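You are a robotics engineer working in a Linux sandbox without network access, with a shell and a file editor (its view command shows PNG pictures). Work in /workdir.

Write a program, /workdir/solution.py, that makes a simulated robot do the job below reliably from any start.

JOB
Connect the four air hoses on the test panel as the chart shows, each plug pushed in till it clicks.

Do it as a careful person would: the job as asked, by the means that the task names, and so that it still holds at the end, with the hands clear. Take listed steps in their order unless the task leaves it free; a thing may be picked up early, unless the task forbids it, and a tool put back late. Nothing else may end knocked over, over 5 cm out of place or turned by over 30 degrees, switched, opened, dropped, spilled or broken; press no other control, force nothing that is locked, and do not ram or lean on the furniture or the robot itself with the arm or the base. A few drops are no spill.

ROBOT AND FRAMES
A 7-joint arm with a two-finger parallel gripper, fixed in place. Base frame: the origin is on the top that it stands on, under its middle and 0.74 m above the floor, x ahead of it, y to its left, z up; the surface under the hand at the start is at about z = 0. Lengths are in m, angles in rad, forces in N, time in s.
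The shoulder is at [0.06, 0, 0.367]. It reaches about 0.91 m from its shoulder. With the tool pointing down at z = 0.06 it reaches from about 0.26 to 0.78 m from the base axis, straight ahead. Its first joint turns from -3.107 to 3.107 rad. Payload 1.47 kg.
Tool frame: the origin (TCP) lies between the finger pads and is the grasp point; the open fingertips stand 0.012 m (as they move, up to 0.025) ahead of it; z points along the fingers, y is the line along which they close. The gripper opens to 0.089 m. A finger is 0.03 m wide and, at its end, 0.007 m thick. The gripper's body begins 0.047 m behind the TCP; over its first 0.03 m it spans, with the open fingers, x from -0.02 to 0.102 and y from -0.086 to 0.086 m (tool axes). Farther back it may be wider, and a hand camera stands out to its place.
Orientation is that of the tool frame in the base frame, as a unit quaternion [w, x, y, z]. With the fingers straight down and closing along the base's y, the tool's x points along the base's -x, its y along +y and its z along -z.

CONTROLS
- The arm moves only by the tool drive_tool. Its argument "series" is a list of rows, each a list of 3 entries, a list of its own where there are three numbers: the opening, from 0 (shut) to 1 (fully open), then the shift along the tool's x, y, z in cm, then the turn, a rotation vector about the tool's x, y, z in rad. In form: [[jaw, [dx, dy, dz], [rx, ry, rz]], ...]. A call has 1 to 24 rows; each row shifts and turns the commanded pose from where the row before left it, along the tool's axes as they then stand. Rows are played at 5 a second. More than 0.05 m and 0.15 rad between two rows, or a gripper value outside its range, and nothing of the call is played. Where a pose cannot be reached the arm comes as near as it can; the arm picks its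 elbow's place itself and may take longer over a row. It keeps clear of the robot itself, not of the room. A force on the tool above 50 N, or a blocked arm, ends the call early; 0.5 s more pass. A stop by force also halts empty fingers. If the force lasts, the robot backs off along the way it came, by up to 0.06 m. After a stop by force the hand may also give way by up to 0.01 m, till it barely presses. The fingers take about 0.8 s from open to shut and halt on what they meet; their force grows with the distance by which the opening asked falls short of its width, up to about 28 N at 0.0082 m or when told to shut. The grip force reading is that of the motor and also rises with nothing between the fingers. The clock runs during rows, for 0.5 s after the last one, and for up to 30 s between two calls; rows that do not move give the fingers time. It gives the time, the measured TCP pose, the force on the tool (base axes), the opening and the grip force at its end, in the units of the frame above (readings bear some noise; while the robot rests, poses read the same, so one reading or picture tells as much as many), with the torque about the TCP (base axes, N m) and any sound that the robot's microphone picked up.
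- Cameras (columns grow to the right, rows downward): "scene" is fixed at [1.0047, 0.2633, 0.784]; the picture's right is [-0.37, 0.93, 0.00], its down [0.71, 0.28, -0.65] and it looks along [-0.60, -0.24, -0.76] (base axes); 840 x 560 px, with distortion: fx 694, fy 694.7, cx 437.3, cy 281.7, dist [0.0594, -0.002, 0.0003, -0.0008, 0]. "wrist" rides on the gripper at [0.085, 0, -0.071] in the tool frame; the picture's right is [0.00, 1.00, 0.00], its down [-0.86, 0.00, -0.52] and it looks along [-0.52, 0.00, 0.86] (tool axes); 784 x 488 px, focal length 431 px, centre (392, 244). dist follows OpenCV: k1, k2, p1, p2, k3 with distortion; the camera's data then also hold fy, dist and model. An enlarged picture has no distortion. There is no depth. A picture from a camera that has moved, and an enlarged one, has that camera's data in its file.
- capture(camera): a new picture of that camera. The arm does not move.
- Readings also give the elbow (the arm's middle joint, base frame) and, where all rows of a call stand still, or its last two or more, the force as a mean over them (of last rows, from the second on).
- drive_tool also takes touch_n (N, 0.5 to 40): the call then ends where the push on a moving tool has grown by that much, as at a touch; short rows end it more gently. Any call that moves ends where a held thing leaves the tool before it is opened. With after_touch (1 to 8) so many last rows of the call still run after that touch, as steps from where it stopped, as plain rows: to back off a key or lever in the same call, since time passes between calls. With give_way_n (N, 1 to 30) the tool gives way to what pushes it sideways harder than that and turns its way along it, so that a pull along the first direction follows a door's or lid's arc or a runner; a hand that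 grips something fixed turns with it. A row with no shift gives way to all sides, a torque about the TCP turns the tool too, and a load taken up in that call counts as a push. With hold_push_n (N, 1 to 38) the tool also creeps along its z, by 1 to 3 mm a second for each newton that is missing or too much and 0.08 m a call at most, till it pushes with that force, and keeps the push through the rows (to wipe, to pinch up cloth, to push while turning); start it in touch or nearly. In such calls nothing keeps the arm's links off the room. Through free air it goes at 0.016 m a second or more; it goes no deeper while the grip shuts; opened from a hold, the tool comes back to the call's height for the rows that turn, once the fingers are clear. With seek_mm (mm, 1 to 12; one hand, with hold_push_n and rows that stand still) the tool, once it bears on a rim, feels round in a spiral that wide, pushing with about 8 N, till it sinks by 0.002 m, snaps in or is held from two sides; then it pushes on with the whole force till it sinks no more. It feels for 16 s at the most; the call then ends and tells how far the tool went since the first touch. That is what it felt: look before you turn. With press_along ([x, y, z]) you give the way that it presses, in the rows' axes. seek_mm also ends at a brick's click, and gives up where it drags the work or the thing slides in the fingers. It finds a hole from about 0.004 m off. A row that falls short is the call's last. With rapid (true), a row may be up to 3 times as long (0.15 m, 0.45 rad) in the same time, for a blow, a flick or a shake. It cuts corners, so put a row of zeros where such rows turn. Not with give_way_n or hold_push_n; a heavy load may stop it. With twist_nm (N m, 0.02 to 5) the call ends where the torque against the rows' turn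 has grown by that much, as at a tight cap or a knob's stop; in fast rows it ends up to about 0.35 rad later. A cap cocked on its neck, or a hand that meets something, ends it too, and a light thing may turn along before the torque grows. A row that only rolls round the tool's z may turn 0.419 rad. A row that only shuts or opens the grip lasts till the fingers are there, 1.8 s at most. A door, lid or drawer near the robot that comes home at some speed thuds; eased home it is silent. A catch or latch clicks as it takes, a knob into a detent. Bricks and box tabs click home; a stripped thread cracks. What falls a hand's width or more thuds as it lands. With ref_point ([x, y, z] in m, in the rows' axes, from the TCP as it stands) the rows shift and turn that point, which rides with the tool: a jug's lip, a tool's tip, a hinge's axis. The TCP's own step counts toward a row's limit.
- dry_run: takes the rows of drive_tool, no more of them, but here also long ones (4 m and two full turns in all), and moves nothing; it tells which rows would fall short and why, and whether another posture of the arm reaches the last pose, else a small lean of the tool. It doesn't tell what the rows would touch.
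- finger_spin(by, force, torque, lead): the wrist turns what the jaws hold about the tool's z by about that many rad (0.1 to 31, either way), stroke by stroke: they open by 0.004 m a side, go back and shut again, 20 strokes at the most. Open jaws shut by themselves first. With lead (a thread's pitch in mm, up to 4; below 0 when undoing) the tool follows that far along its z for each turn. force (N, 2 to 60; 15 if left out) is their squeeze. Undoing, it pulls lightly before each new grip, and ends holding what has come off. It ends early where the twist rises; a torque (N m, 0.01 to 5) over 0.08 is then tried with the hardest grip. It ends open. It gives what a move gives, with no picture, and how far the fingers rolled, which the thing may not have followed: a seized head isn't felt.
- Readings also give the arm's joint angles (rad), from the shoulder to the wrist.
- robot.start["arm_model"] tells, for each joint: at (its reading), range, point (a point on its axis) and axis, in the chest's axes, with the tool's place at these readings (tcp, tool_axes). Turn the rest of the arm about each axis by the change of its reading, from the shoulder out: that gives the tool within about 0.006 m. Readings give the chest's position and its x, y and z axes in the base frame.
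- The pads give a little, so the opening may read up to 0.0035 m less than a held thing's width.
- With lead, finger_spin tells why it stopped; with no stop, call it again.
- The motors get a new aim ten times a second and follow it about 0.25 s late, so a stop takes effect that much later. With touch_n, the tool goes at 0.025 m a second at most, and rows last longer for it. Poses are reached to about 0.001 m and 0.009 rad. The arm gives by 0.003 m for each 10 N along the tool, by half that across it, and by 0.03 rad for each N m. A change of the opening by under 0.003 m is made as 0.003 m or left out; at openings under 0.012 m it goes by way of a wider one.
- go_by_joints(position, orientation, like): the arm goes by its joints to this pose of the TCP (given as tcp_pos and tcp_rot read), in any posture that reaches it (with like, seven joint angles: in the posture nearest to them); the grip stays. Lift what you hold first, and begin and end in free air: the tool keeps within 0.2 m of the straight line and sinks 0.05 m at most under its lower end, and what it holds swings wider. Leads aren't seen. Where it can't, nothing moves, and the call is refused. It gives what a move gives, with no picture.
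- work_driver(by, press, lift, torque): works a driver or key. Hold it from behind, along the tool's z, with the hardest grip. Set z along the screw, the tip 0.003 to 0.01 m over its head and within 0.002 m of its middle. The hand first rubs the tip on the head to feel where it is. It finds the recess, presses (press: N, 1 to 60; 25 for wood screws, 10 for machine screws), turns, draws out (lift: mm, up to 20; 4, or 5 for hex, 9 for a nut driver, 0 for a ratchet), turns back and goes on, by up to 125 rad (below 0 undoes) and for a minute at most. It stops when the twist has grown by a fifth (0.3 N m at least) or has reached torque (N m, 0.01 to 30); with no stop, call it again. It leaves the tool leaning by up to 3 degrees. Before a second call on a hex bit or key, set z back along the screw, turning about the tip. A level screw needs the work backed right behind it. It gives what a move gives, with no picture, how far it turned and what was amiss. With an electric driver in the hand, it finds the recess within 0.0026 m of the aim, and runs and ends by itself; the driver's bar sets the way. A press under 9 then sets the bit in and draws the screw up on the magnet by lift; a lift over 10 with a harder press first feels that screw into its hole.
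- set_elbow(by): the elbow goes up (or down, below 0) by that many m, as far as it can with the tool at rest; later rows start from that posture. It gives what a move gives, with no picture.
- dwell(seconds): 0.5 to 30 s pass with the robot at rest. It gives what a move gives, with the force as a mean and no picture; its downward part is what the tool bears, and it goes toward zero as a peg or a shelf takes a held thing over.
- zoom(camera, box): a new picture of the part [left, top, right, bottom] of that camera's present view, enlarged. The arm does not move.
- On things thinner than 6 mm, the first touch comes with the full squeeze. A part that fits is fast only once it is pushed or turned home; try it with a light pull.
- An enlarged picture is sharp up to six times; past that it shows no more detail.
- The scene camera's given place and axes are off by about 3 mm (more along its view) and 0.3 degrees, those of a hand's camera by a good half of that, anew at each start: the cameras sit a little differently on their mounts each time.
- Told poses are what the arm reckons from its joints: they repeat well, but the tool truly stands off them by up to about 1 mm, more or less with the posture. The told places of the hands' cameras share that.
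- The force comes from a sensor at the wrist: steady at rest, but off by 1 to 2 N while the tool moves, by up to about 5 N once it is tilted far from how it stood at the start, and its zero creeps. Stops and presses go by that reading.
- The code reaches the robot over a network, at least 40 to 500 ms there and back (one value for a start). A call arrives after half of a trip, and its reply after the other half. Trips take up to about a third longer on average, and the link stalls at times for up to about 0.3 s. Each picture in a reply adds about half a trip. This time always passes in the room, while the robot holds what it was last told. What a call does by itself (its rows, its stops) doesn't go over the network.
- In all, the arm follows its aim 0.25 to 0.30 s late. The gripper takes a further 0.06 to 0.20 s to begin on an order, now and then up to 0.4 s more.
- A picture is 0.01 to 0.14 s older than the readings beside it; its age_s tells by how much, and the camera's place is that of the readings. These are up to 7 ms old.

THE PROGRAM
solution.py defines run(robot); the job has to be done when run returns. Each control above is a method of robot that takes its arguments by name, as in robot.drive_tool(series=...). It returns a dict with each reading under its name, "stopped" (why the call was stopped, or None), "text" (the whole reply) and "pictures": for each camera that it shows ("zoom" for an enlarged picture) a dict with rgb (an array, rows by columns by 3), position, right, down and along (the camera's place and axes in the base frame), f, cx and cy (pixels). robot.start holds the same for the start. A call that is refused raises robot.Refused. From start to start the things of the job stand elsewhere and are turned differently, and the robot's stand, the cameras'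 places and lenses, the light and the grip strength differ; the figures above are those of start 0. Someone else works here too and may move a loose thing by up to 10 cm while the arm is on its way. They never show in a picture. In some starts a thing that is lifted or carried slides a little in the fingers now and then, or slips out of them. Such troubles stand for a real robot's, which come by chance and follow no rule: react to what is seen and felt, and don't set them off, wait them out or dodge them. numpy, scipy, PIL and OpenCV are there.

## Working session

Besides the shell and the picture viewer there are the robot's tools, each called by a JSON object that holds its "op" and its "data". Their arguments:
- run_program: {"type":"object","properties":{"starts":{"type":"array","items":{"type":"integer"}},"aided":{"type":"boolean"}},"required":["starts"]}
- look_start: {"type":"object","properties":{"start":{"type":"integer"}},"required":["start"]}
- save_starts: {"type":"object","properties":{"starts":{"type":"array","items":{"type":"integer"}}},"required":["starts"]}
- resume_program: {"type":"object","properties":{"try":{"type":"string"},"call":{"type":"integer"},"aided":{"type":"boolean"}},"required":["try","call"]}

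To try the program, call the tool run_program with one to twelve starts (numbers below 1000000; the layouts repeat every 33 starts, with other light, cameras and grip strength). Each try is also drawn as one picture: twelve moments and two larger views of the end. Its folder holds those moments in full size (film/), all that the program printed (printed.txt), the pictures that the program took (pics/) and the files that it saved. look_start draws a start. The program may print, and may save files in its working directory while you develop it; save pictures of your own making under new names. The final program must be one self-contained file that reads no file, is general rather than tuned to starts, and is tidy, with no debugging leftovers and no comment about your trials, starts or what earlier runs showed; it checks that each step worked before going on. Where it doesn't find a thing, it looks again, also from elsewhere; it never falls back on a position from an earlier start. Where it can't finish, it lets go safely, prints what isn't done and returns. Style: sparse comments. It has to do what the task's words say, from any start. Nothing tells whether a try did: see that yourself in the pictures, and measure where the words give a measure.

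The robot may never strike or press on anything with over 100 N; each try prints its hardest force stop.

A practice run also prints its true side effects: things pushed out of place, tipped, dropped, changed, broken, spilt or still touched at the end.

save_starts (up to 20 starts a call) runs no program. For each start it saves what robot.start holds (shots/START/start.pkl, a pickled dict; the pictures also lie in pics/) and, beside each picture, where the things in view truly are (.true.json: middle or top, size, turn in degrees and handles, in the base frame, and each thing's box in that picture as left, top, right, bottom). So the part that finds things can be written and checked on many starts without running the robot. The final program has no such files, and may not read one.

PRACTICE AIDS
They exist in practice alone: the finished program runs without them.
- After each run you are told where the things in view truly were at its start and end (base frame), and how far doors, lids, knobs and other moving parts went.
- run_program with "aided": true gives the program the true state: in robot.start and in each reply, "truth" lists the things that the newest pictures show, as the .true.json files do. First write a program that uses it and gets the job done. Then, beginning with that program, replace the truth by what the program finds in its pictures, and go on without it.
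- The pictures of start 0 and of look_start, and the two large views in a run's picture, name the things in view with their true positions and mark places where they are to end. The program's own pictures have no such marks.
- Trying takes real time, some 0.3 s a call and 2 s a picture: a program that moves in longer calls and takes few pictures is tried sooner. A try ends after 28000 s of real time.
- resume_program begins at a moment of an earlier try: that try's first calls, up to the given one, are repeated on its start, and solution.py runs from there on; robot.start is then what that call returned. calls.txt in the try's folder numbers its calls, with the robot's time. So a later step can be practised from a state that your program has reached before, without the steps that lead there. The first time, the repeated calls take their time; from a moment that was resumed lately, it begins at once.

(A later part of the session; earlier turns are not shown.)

View /workdir/v.png

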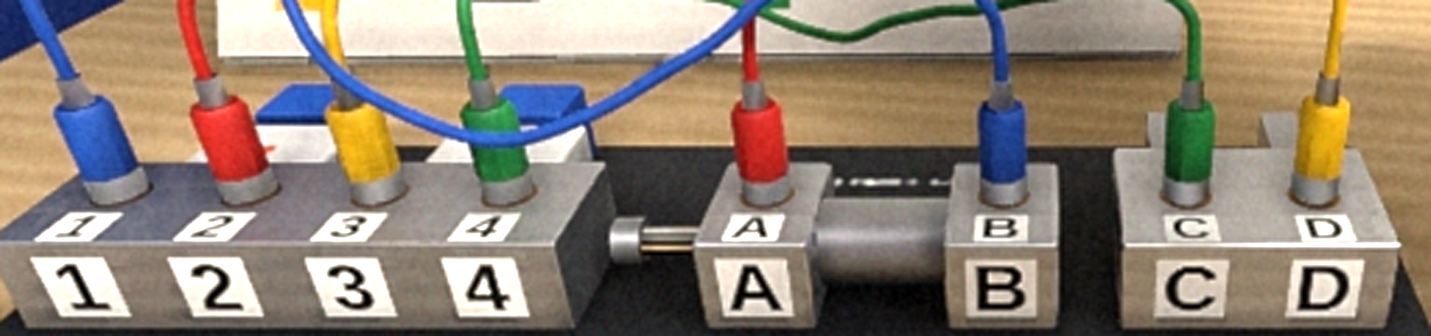

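{"op": "run_program", "data": {"starts": [91,92,93,94,95,96,97,98,99]}}

```text
start 91: the program ran to its end; ended at 365 s after 343 calls; force stops 0; side effects: none; picture: runs/023_start91/film.png
truly, at the start (base frame, m): blue air hose middle [0.522, 0.152, 0.012]; blue hose plug middle [0.75, 0.151, 0.016], turned -90.0 degrees; blue hose plug middle [0.294, 0.153, 0.016], turned -90.0 degrees; red air hose middle [0.522, 0.07, 0.012]; red hose plug middle [0.749, 0.069, 0.016], turned -90.0 degrees; red hose plug middle [0.294, 0.071, 0.016], turned -90.0 degrees; yellow air hose middle [0.522, 0.193, 0.012]; yellow hose plug middle [0.75, 0.192, 0.016], turned -90.0 degrees; yellow hose plug middle [0.294, 0.194, 0.016], turned -90.0 degrees; green air hose middle [0.522, 0.111, 0.012]; green hose plug middle [0.749, 0.11, 0.016], turned -90.0 degrees; green hose plug middle [0.294, 0.112, 0.016], turned -90.0 degrees; hose board middle [0.522, 0.137, 0.005], turned 180.0 degrees; air test panel middle [0.503, -0.067, 0.021], turned -175.0 degrees
truly, at the end (base frame, m): blue air hose middle [0.561, -0.034, 0.096]; blue hose plug middle [0.675, -0.024, 0.052], turned -18.0 degrees; blue hose plug middle [0.416, -0.049, 0.052], turned 118.0 degrees; red air hose middle [0.548, -0.107, 0.107]; red hose plug middle [0.638, -0.028, 0.052], turned -62.0 degrees; red hose plug middle [0.486, -0.042, 0.052], turned 74.0 degrees; yellow air hose middle [0.453, -0.074, 0.143]; yellow hose plug middle [0.6, -0.031, 0.052], turned -63.0 degrees; yellow hose plug middle [0.325, -0.058, 0.053], turned 73.0 degrees; green air hose middle [0.496, -0.061, 0.076]; green hose plug middle [0.562, -0.035, 0.052], turned -17.0 degrees; green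 hose plug middle [0.363, -0.054, 0.052], turned 119.0 degrees; hose board middle [0.522, 0.137, 0.005], turned 180.0 degrees
All four hoses are connected.

start 92: the program ran to its end; ended at 438 s after 339 calls; force stops 0; side effects: none; picture: runs/023_start92/film.png
truly, at the start (base frame, m): blue air hose middle [0.509, 0.223, 0.012]; blue hose plug middle [0.737, 0.229, 0.016], turned -89.0 degrees; blue hose plug middle [0.282, 0.218, 0.016], turned -89.0 degrees; red air hose middle [0.511, 0.142, 0.012]; red hose plug middle [0.739, 0.147, 0.016], turned -89.0 degrees; red hose plug middle [0.283, 0.136, 0.016], turned -89.0 degrees; yellow air hose middle [0.508, 0.264, 0.012]; yellow hose plug middle [0.736, 0.27, 0.016], turned -89.0 degrees; yellow hose plug middle [0.281, 0.259, 0.016], turned -89.0 degrees; green air hose middle [0.51, 0.182, 0.012]; green hose plug middle [0.738, 0.188, 0.016], turned -89.0 degrees; green hose plug middle [0.283, 0.177, 0.016], turned -89.0 degrees; hose board middle [0.51, 0.208, 0.005], turned -179.0 degrees
truly, at the end (base frame, m): blue air hose middle [0.643, 0.046, 0.107]; blue hose plug middle [0.757, 0.046, 0.052], turned -10.0 degrees; blue hose plug middle [0.497, 0.042, 0.052], turned 115.0 degrees; red air hose middle [0.622, -0.018, 0.13]; red hose plug middle [0.719, 0.045, 0.052], turned -66.0 degrees; red hose plug middle [0.567, 0.043, 0.052], turned 70.0 degrees; yellow air hose middle [0.532, 0.005, 0.136]; yellow hose plug middle [0.681, 0.045, 0.052], turned -68.0 degrees; yellow hose plug middle [0.405, 0.04, 0.052], turned 69.0 degrees; green air hose middle [0.531, -0.017, 0.129]; green hose plug middle [0.643, 0.044, 0.052], turned -66.0 degrees; green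 hose plug middle [0.443, 0.041, 0.052], turned 69.0 degrees; hose board middle [0.51, 0.208, 0.005], turned -179.0 degrees
All four hoses are connected.

start 93: the program ran to its end; ended at 343 s after 326 calls; force stops 0; side effects: none; picture: runs/023_start93/film.png
truly, at the start (base frame, m): blue air hose middle [0.48, 0.124, 0.012]; blue hose plug middle [0.707, 0.141, 0.016], turned -86.0 degrees; blue hose plug middle [0.253, 0.108, 0.016], turned -86.0 degrees; red air hose middle [0.486, 0.043, 0.012]; red hose plug middle [0.713, 0.059, 0.016], turned -86.0 degrees; red hose plug middle [0.259, 0.026, 0.016], turned -86.0 degrees; yellow air hose middle [0.477, 0.165, 0.012]; yellow hose plug middle [0.704, 0.182, 0.016], turned -86.0 degrees; yellow hose plug middle [0.25, 0.149, 0.016], turned -86.0 degrees; green air hose middle [0.483, 0.083, 0.012]; green hose plug middle [0.71, 0.1, 0.016], turned -86.0 degrees; green hose plug middle [0.256, 0.067, 0.016], turned -86.0 degrees; air test panel middle [0.5, -0.089, 0.021], turned -179.0 degrees; hose chart middle [0.518, -0.306, 0.133], turned 177.0 degrees; hose board middle [0.481, 0.109, 0.005], turned -176.0 degrees
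truly, at the end (base frame, m): blue air hose middle [0.562, -0.097, 0.136]; blue hose plug middle [0.675, -0.061, 0.052], turned -22.0 degrees; blue hose plug middle [0.415, -0.065, 0.052], turned 114.0 degrees; red air hose middle [0.542, -0.119, 0.141]; red hose plug middle [0.637, -0.062, 0.052], turned -67.0 degrees; red hose plug middle [0.485, -0.064, 0.052], turned 69.0 degrees; yellow air hose middle [0.452, -0.099, 0.139]; yellow hose plug middle [0.599, -0.062, 0.052], turned -67.0 degrees; yellow hose plug middle [0.323, -0.066, 0.052], turned 69.0 degrees; green air hose middle [0.489, -0.121, 0.09]; green hose plug middle [0.561, -0.063, 0.052], turned -22.0 degrees; green hose plug middle [0.361, -0.065, 0.052], turned 114.0 degrees; hose board middle [0.481, 0.109, 0.005], turned -176.0 degrees
All four hoses are connected.

start 94: the program ran to its end; ended at 516 s after 343 calls; force stops 0; side effects: none; picture: runs/023_start94/film.png
truly, at the start (base frame, m): blue air hose middle [0.494, 0.233, 0.012]; blue hose plug middle [0.722, 0.24, 0.016], turned -88.0 degrees; blue hose plug middle [0.267, 0.226, 0.016], turned -88.0 degrees; red air hose middle [0.497, 0.151, 0.012]; red hose plug middle [0.725, 0.158, 0.016], turned -88.0 degrees; red hose plug middle [0.269, 0.144, 0.016], turned -88.0 degrees; yellow air hose middle [0.493, 0.274, 0.012]; yellow hose plug middle [0.721, 0.281, 0.016], turned -88.0 degrees; yellow hose plug middle [0.265, 0.267, 0.016], turned -88.0 degrees; green air hose middle [0.496, 0.192, 0.012]; green hose plug middle [0.723, 0.199, 0.016], turned -88.0 degrees; green hose plug middle [0.268, 0.185, 0.016], turned -88.0 degrees; hose board middle [0.495, 0.218, 0.005], turned -178.0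 degrees
truly, at the end (base frame, m): blue air hose middle [0.526, 0.051, 0.105]; blue hose plug middle [0.637, 0.044, 0.052], turned -27.0 degrees; blue hose plug middle [0.378, 0.06, 0.052], turned 110.0 degrees; red air hose middle [0.5, -0.009, 0.135]; red hose plug middle [0.599, 0.046, 0.052], turned -70.0 degrees; red hose plug middle [0.447, 0.055, 0.053], turned 64.0 degrees; yellow air hose middle [0.409, 0.021, 0.136]; yellow hose plug middle [0.561, 0.049, 0.052], turned -72.0 degrees; yellow hose plug middle [0.286, 0.066, 0.052], turned 64.0 degrees; green air hose middle [0.448, -0.002, 0.09]; green hose plug middle [0.524, 0.051, 0.052], turned -26.0 degrees; green hose plug middle [0.324, 0.063, 0.052], turned 110.0 degrees; hose board middle [0.495, 0.218, 0.005], turned -178.0 degrees
All four hoses are connected.

start 95: the program ran to its end; ended at 486 s after 358 calls; force stops 0; side effects: none; picture: runs/023_start95/film.png
truly, at the start (base frame, m): blue air hose middle [0.512, 0.107, 0.012]; blue hose plug middle [0.74, 0.113, 0.016], turned -88.0 degrees; blue hose plug middle [0.285, 0.1, 0.016], turned -88.0 degrees; red air hose middle [0.515, 0.025, 0.012]; red hose plug middle [0.742, 0.031, 0.016], turned -88.0 degrees; red hose plug middle [0.287, 0.018, 0.016], turned -88.0 degrees; yellow air hose middle [0.511, 0.148, 0.012]; yellow hose plug middle [0.739, 0.154, 0.016], turned -88.0 degrees; yellow hose plug middle [0.284, 0.141, 0.016], turned -88.0 degrees; green air hose middle [0.513, 0.066, 0.012]; green hose plug middle [0.741, 0.072, 0.016], turned -88.0 degrees; green hose plug middle [0.286, 0.059, 0.016], turned -88.0 degrees; hose chart middle [0.524, -0.282, 0.133], turned -176.0 degrees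; air test panel middle [0.492, -0.087, 0.021], turned 179.0 degrees; hose board middle [0.513, 0.092, 0.005], turned -178.0 degrees
truly, at the end (base frame, m): blue air hose middle [0.554, -0.062, 0.096]; blue hose plug middle [0.668, -0.065, 0.052], turned -24.0 degrees; blue hose plug middle [0.408, -0.059, 0.052], turned 112.0 degrees; red air hose middle [0.538, -0.135, 0.106]; red hose plug middle [0.63, -0.064, 0.052], turned -69.0 degrees; red hose plug middle [0.478, -0.061, 0.052], turned 66.0 degrees; yellow air hose middle [0.442, -0.097, 0.136]; yellow hose plug middle [0.592, -0.063, 0.052], turned -69.0 degrees; yellow hose plug middle [0.316, -0.058, 0.052], turned 66.0 degrees; green air hose middle [0.486, -0.08, 0.079]; green hose plug middle [0.554, -0.062, 0.052], turned -25.0 degrees; green hose plug middle [0.354, -0.058, 0.052], turned 113.0 degrees; hose board middle [0.513, 0.092, 0.005], turned -178.0 degrees
Trying again: the green plug was not taken properly.
All four hoses are connected.

start 96: the program ran to its end; ended at 419 s after 350 calls; force stops 0; side effects: none; picture: runs/023_start96/film.png
truly, at the start (base frame, m): blue air hose middle [0.488, 0.257, 0.012]; blue hose plug middle [0.715, 0.257, 0.016], turned -90.0 degrees; blue hose plug middle [0.26, 0.256, 0.016], turned -90.0 degrees; red air hose middle [0.488, 0.175, 0.012]; red hose plug middle [0.716, 0.175, 0.016], turned -90.0 degrees; red hose plug middle [0.26, 0.174, 0.016], turned -90.0 degrees; yellow air hose middle [0.488, 0.298, 0.012]; yellow hose plug middle [0.715, 0.298, 0.016], turned -90.0 degrees; yellow hose plug middle [0.26, 0.297, 0.016], turned -90.0 degrees; green air hose middle [0.488, 0.216, 0.012]; green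 hose plug middle [0.716, 0.216, 0.016], turned -90.0 degrees; green hose plug middle [0.26, 0.215, 0.016], turned -90.0 degrees; hose board middle [0.488, 0.241, 0.005], turned -180.0 degrees; air test panel middle [0.574, 0.042, 0.021], turned 180.0 degrees; hose chart middle [0.522, -0.148, 0.133], turned 177.0 degrees
truly, at the end (base frame, m): blue air hose middle [0.636, 0.032, 0.133]; blue hose plug middle [0.751, 0.067, 0.052], turned -11.0 degrees; blue hose plug middle [0.491, 0.068, 0.052], turned 113.0 degrees; red air hose middle [0.614, 0.008, 0.134]; red hose plug middle [0.713, 0.067, 0.052], turned -68.0 degrees; red hose plug middle [0.56, 0.068, 0.052], turned 68.0 degrees; yellow air hose middle [0.526, 0.029, 0.136]; yellow hose plug middle [0.675, 0.067, 0.052], turned -68.0 degrees; yellow hose plug middle [0.398, 0.069, 0.052], turned 68.0 degrees; green air hose middle [0.523, 0.009, 0.131]; green hose plug middle [0.637, 0.067, 0.052], turned -69.0 degrees; green hose plug middle [0.436, 0.068, 0.052], turned 68.0 degrees; hose board middle [0.488, 0.241, 0.005], turned -180.0 degrees
All four hoses are connected.

start 97: the program ran to its end; ended at 408 s after 373 calls; force stops 0; side effects: none; picture: runs/023_start97/film.png
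truly, at the start (base frame, m): blue air hose middle [0.544, 0.255, 0.012]; blue hose plug middle [0.772, 0.255, 0.016], turned -90.0 degrees; blue hose plug middle [0.316, 0.254, 0.016], turned -90.0 degrees; red air hose middle [0.544, 0.173, 0.012]; red hose plug middle [0.772, 0.173, 0.016], turned -90.0 degrees; red hose plug middle [0.316, 0.172, 0.016], turned -90.0 degrees; yellow air hose middle [0.544, 0.296, 0.012]; yellow hose plug middle [0.772, 0.296, 0.016], turned -90.0 degrees; yellow hose plug middle [0.316, 0.295, 0.016], turned -90.0 degrees; green air hose middle [0.544, 0.214, 0.012]; green hose plug middle [0.772, 0.214, 0.016], turned -90.0 degrees; green hose plug middle [0.316, 0.213, 0.016], turned -90.0 degrees; hose board middle [0.544, 0.24, 0.005], turned -180.0 degrees; air test panel middle [0.47, 0.029, 0.021], turned -174.0 degrees
truly, at the end (base frame, m): blue air hose middle [0.533, 0.06, 0.104]; blue hose plug middle [0.642, 0.072, 0.052], turned -17.0 degrees; blue hose plug middle [0.383, 0.046, 0.052], turned 120.0 degrees; red air hose middle [0.554, 0.006, 0.142]; red hose plug middle [0.604, 0.068, 0.052], turned -18.0 degrees; red hose plug middle [0.453, 0.053, 0.052], turned 119.0 degrees; yellow air hose middle [0.419, 0.02, 0.141]; yellow hose plug middle [0.566, 0.064, 0.052], turned -62.0 degrees; yellow hose plug middle [0.292, 0.037, 0.052], turned 73.0 degrees; green air hose middle [0.461, -0.003, 0.083]; green hose plug middle [0.529, 0.06, 0.053], turned -16.0 degrees; green hose plug middle [0.33, 0.041, 0.052], turned 119.0 degrees; hose board middle [0.544, 0.24, 0.005], turned -180.0 degrees
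Trying again: the red plug was not taken properly.
Trying again: the red plug was not taken properly.
All four hoses are connected.

start 98: the program ran to its end; ended at 392 s after 351 calls; force stops 0; side effects: none; picture: runs/023_start98/film.png
truly, at the start (base frame, m): blue air hose middle [0.604, 0.144, 0.012]; blue hose plug middle [0.832, 0.139, 0.016], turned -91.0 degrees; blue hose plug middle [0.376, 0.148, 0.016], turned -91.0 degrees; red air hose middle [0.603, 0.062, 0.012]; red hose plug middle [0.83, 0.057, 0.016], turned -91.0 degrees; red hose plug middle [0.375, 0.066, 0.016], turned -91.0 degrees; yellow air hose middle [0.605, 0.185, 0.012]; yellow hose plug middle [0.833, 0.18, 0.016], turned -91.0 degrees; yellow hose plug middle [0.377, 0.189, 0.016], turned -91.0 degrees; green air hose middle [0.603, 0.103, 0.012]; green hose plug middle [0.831, 0.098, 0.016], turned -91.0 degrees; green hose plug middle [0.376, 0.107, 0.016], turned -91.0 degrees; air test panel middle [0.576, -0.073, 0.021], turned 176.0 degrees; hose board middle [0.604, 0.129, 0.005], turned 179.0 degrees; hose chart middle [0.664, -0.312, 0.133], turned -175.0 degrees
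truly, at the end (base frame, m): blue air hose middle [0.641, -0.049, 0.104]; blue hose plug middle [0.753, -0.06, 0.052], turned -15.0 degrees; blue hose plug middle [0.494, -0.041, 0.052], turned 110.0 degrees; red air hose middle [0.618, -0.103, 0.146]; red hose plug middle [0.716, -0.057, 0.052], turned -72.0 degrees; red hose plug middle [0.564, -0.046, 0.052], turned 64.0 degrees; yellow air hose middle [0.526, -0.072, 0.144]; yellow hose plug middle [0.677, -0.055, 0.052], turned -71.0 degrees; yellow hose plug middle [0.402, -0.034, 0.052], turned 64.0 degrees; green air hose middle [0.563, -0.104, 0.087]; green hose plug middle [0.64, -0.052, 0.052], turned -26.0 degrees; green hose plug middle [0.44, -0.037, 0.053], turned 109.0 degrees; hose board middle [0.604, 0.129, 0.005], turned 179.0 degrees
All four hoses are connected.

start 99: the program ran to its end; ended at 367 s after 336 calls; force stops 0; side effects: none; picture: runs/023_start99/film.png
truly, at the start (base frame, m): blue air hose middle [0.469, 0.085, 0.012]; blue hose plug middle [0.697, 0.087, 0.016], turned -89.0 degrees; blue hose plug middle [0.242, 0.082, 0.016], turned -89.0 degrees; red air hose middle [0.47, 0.003, 0.012]; red hose plug middle [0.698, 0.005, 0.016], turned -89.0 degrees; red hose plug middle [0.242, 0.0, 0.016], turned -89.0 degrees; yellow air hose middle [0.469, 0.126, 0.012]; yellow hose plug middle [0.697, 0.128, 0.016], turned -89.0 degrees; yellow hose plug middle [0.241, 0.123, 0.016], turned -89.0 degrees; green air hose middle [0.47, 0.044, 0.012]; green hose plug middle [0.698, 0.046, 0.016], turned -89.0 degrees; green hose plug middle [0.242, 0.041, 0.016], turned -89.0 degrees; hose board middle [0.469, 0.07, 0.005], turned -179.0 degrees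; air test panel middle [0.431, -0.127, 0.021], turned -175.0 degrees; hose chart middle [0.512, -0.361, 0.133], turned -172.0 degrees
truly, at the end (base frame, m): blue air hose middle [0.492, -0.13, 0.138]; blue hose plug middle [0.604, -0.086, 0.052], turned -18.0 degrees; blue hose plug middle [0.345, -0.108, 0.052], turned 118.0 degrees; red air hose middle [0.479, -0.152, 0.144]; red hose plug middle [0.567, -0.089, 0.052], turned -63.0 degrees; red hose plug middle [0.415, -0.102, 0.052], turned 72.0 degrees; yellow air hose middle [0.383, -0.137, 0.141]; yellow hose plug middle [0.529, -0.093, 0.052], turned -62.0 degrees; yellow hose plug middle [0.253, -0.116, 0.052], turned 61.0 degrees; green air hose middle [0.423, -0.159, 0.089]; green hose plug middle [0.491, -0.096, 0.052], turned -18.0 degrees; green hose plug middle [0.291, -0.113, 0.052], turned 107.0 degrees; hose board middle [0.469, 0.07, 0.005], turned -179.0 degrees
All four hoses are connected.
```

```bash
cd /workdir; cmp solution.py runs/023_start99/solution.py && cmp solution.py runs/022_start79/solution.py && echo "identical to tested"; grep -n -i -E "open\(|pickle|truth|Spy|#D|#R|TESTDROP|imread|imwrite|\.tag" solution.py; grep -l "Trying again" runs/02[23]_*/printed.txt; cat runs/02[23]_*/printed.txt | sort | uniq -c
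```

```text
identical to tested
runs/022_start83/printed.txt
runs/022_start84/printed.txt
runs/022_start86/printed.txt
runs/022_start88/printed.txt
runs/023_start95/printed.txt
runs/023_start97/printed.txt
     21 All four hoses are connected.
      5 Trying again: the green plug was not taken properly.
      2 Trying again: the red plug was not taken properly.
```

View /workdir/runs/023_start97/film.png

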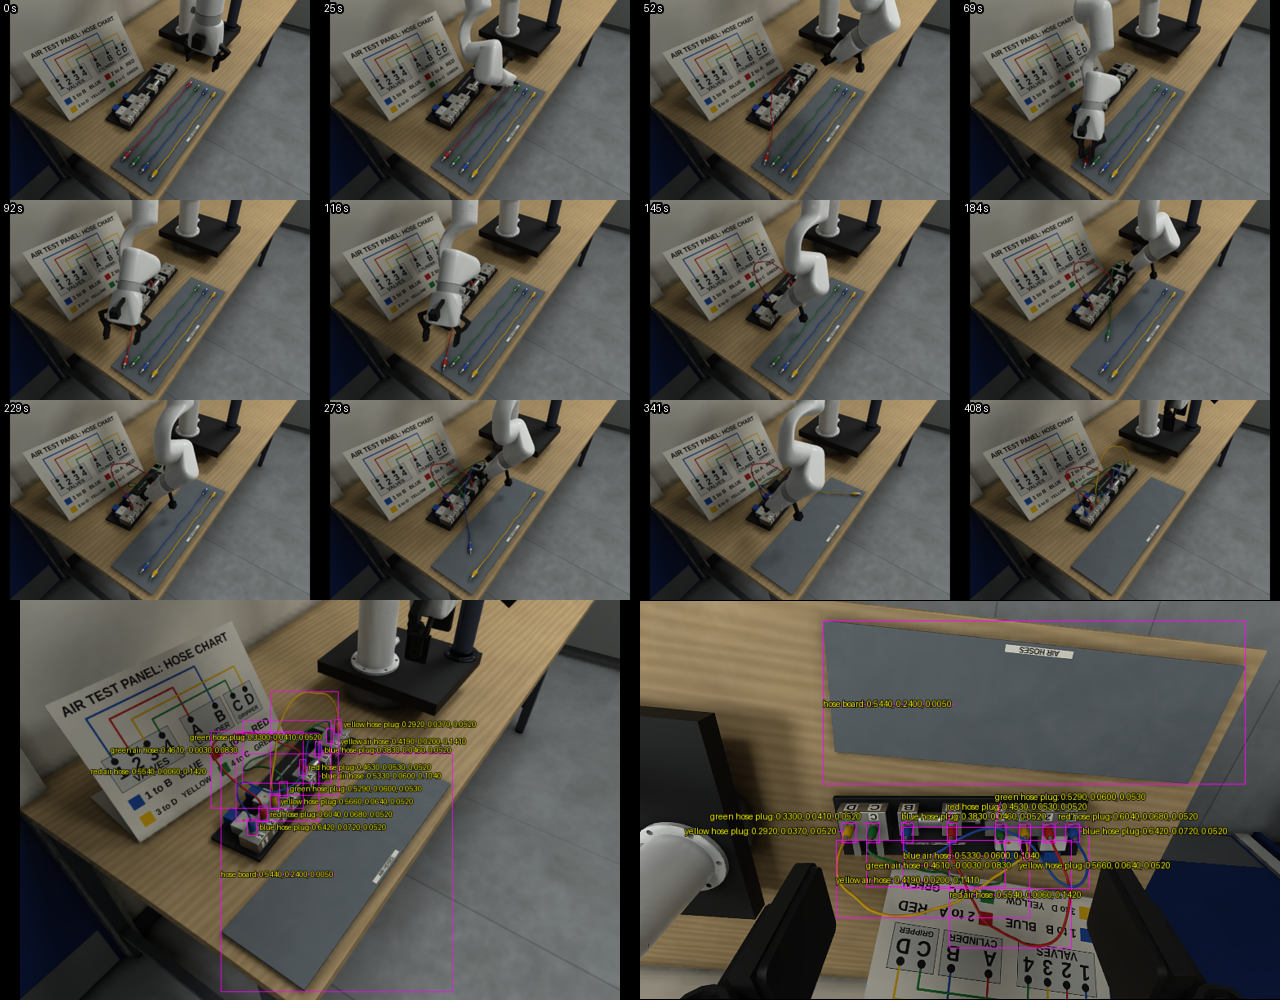

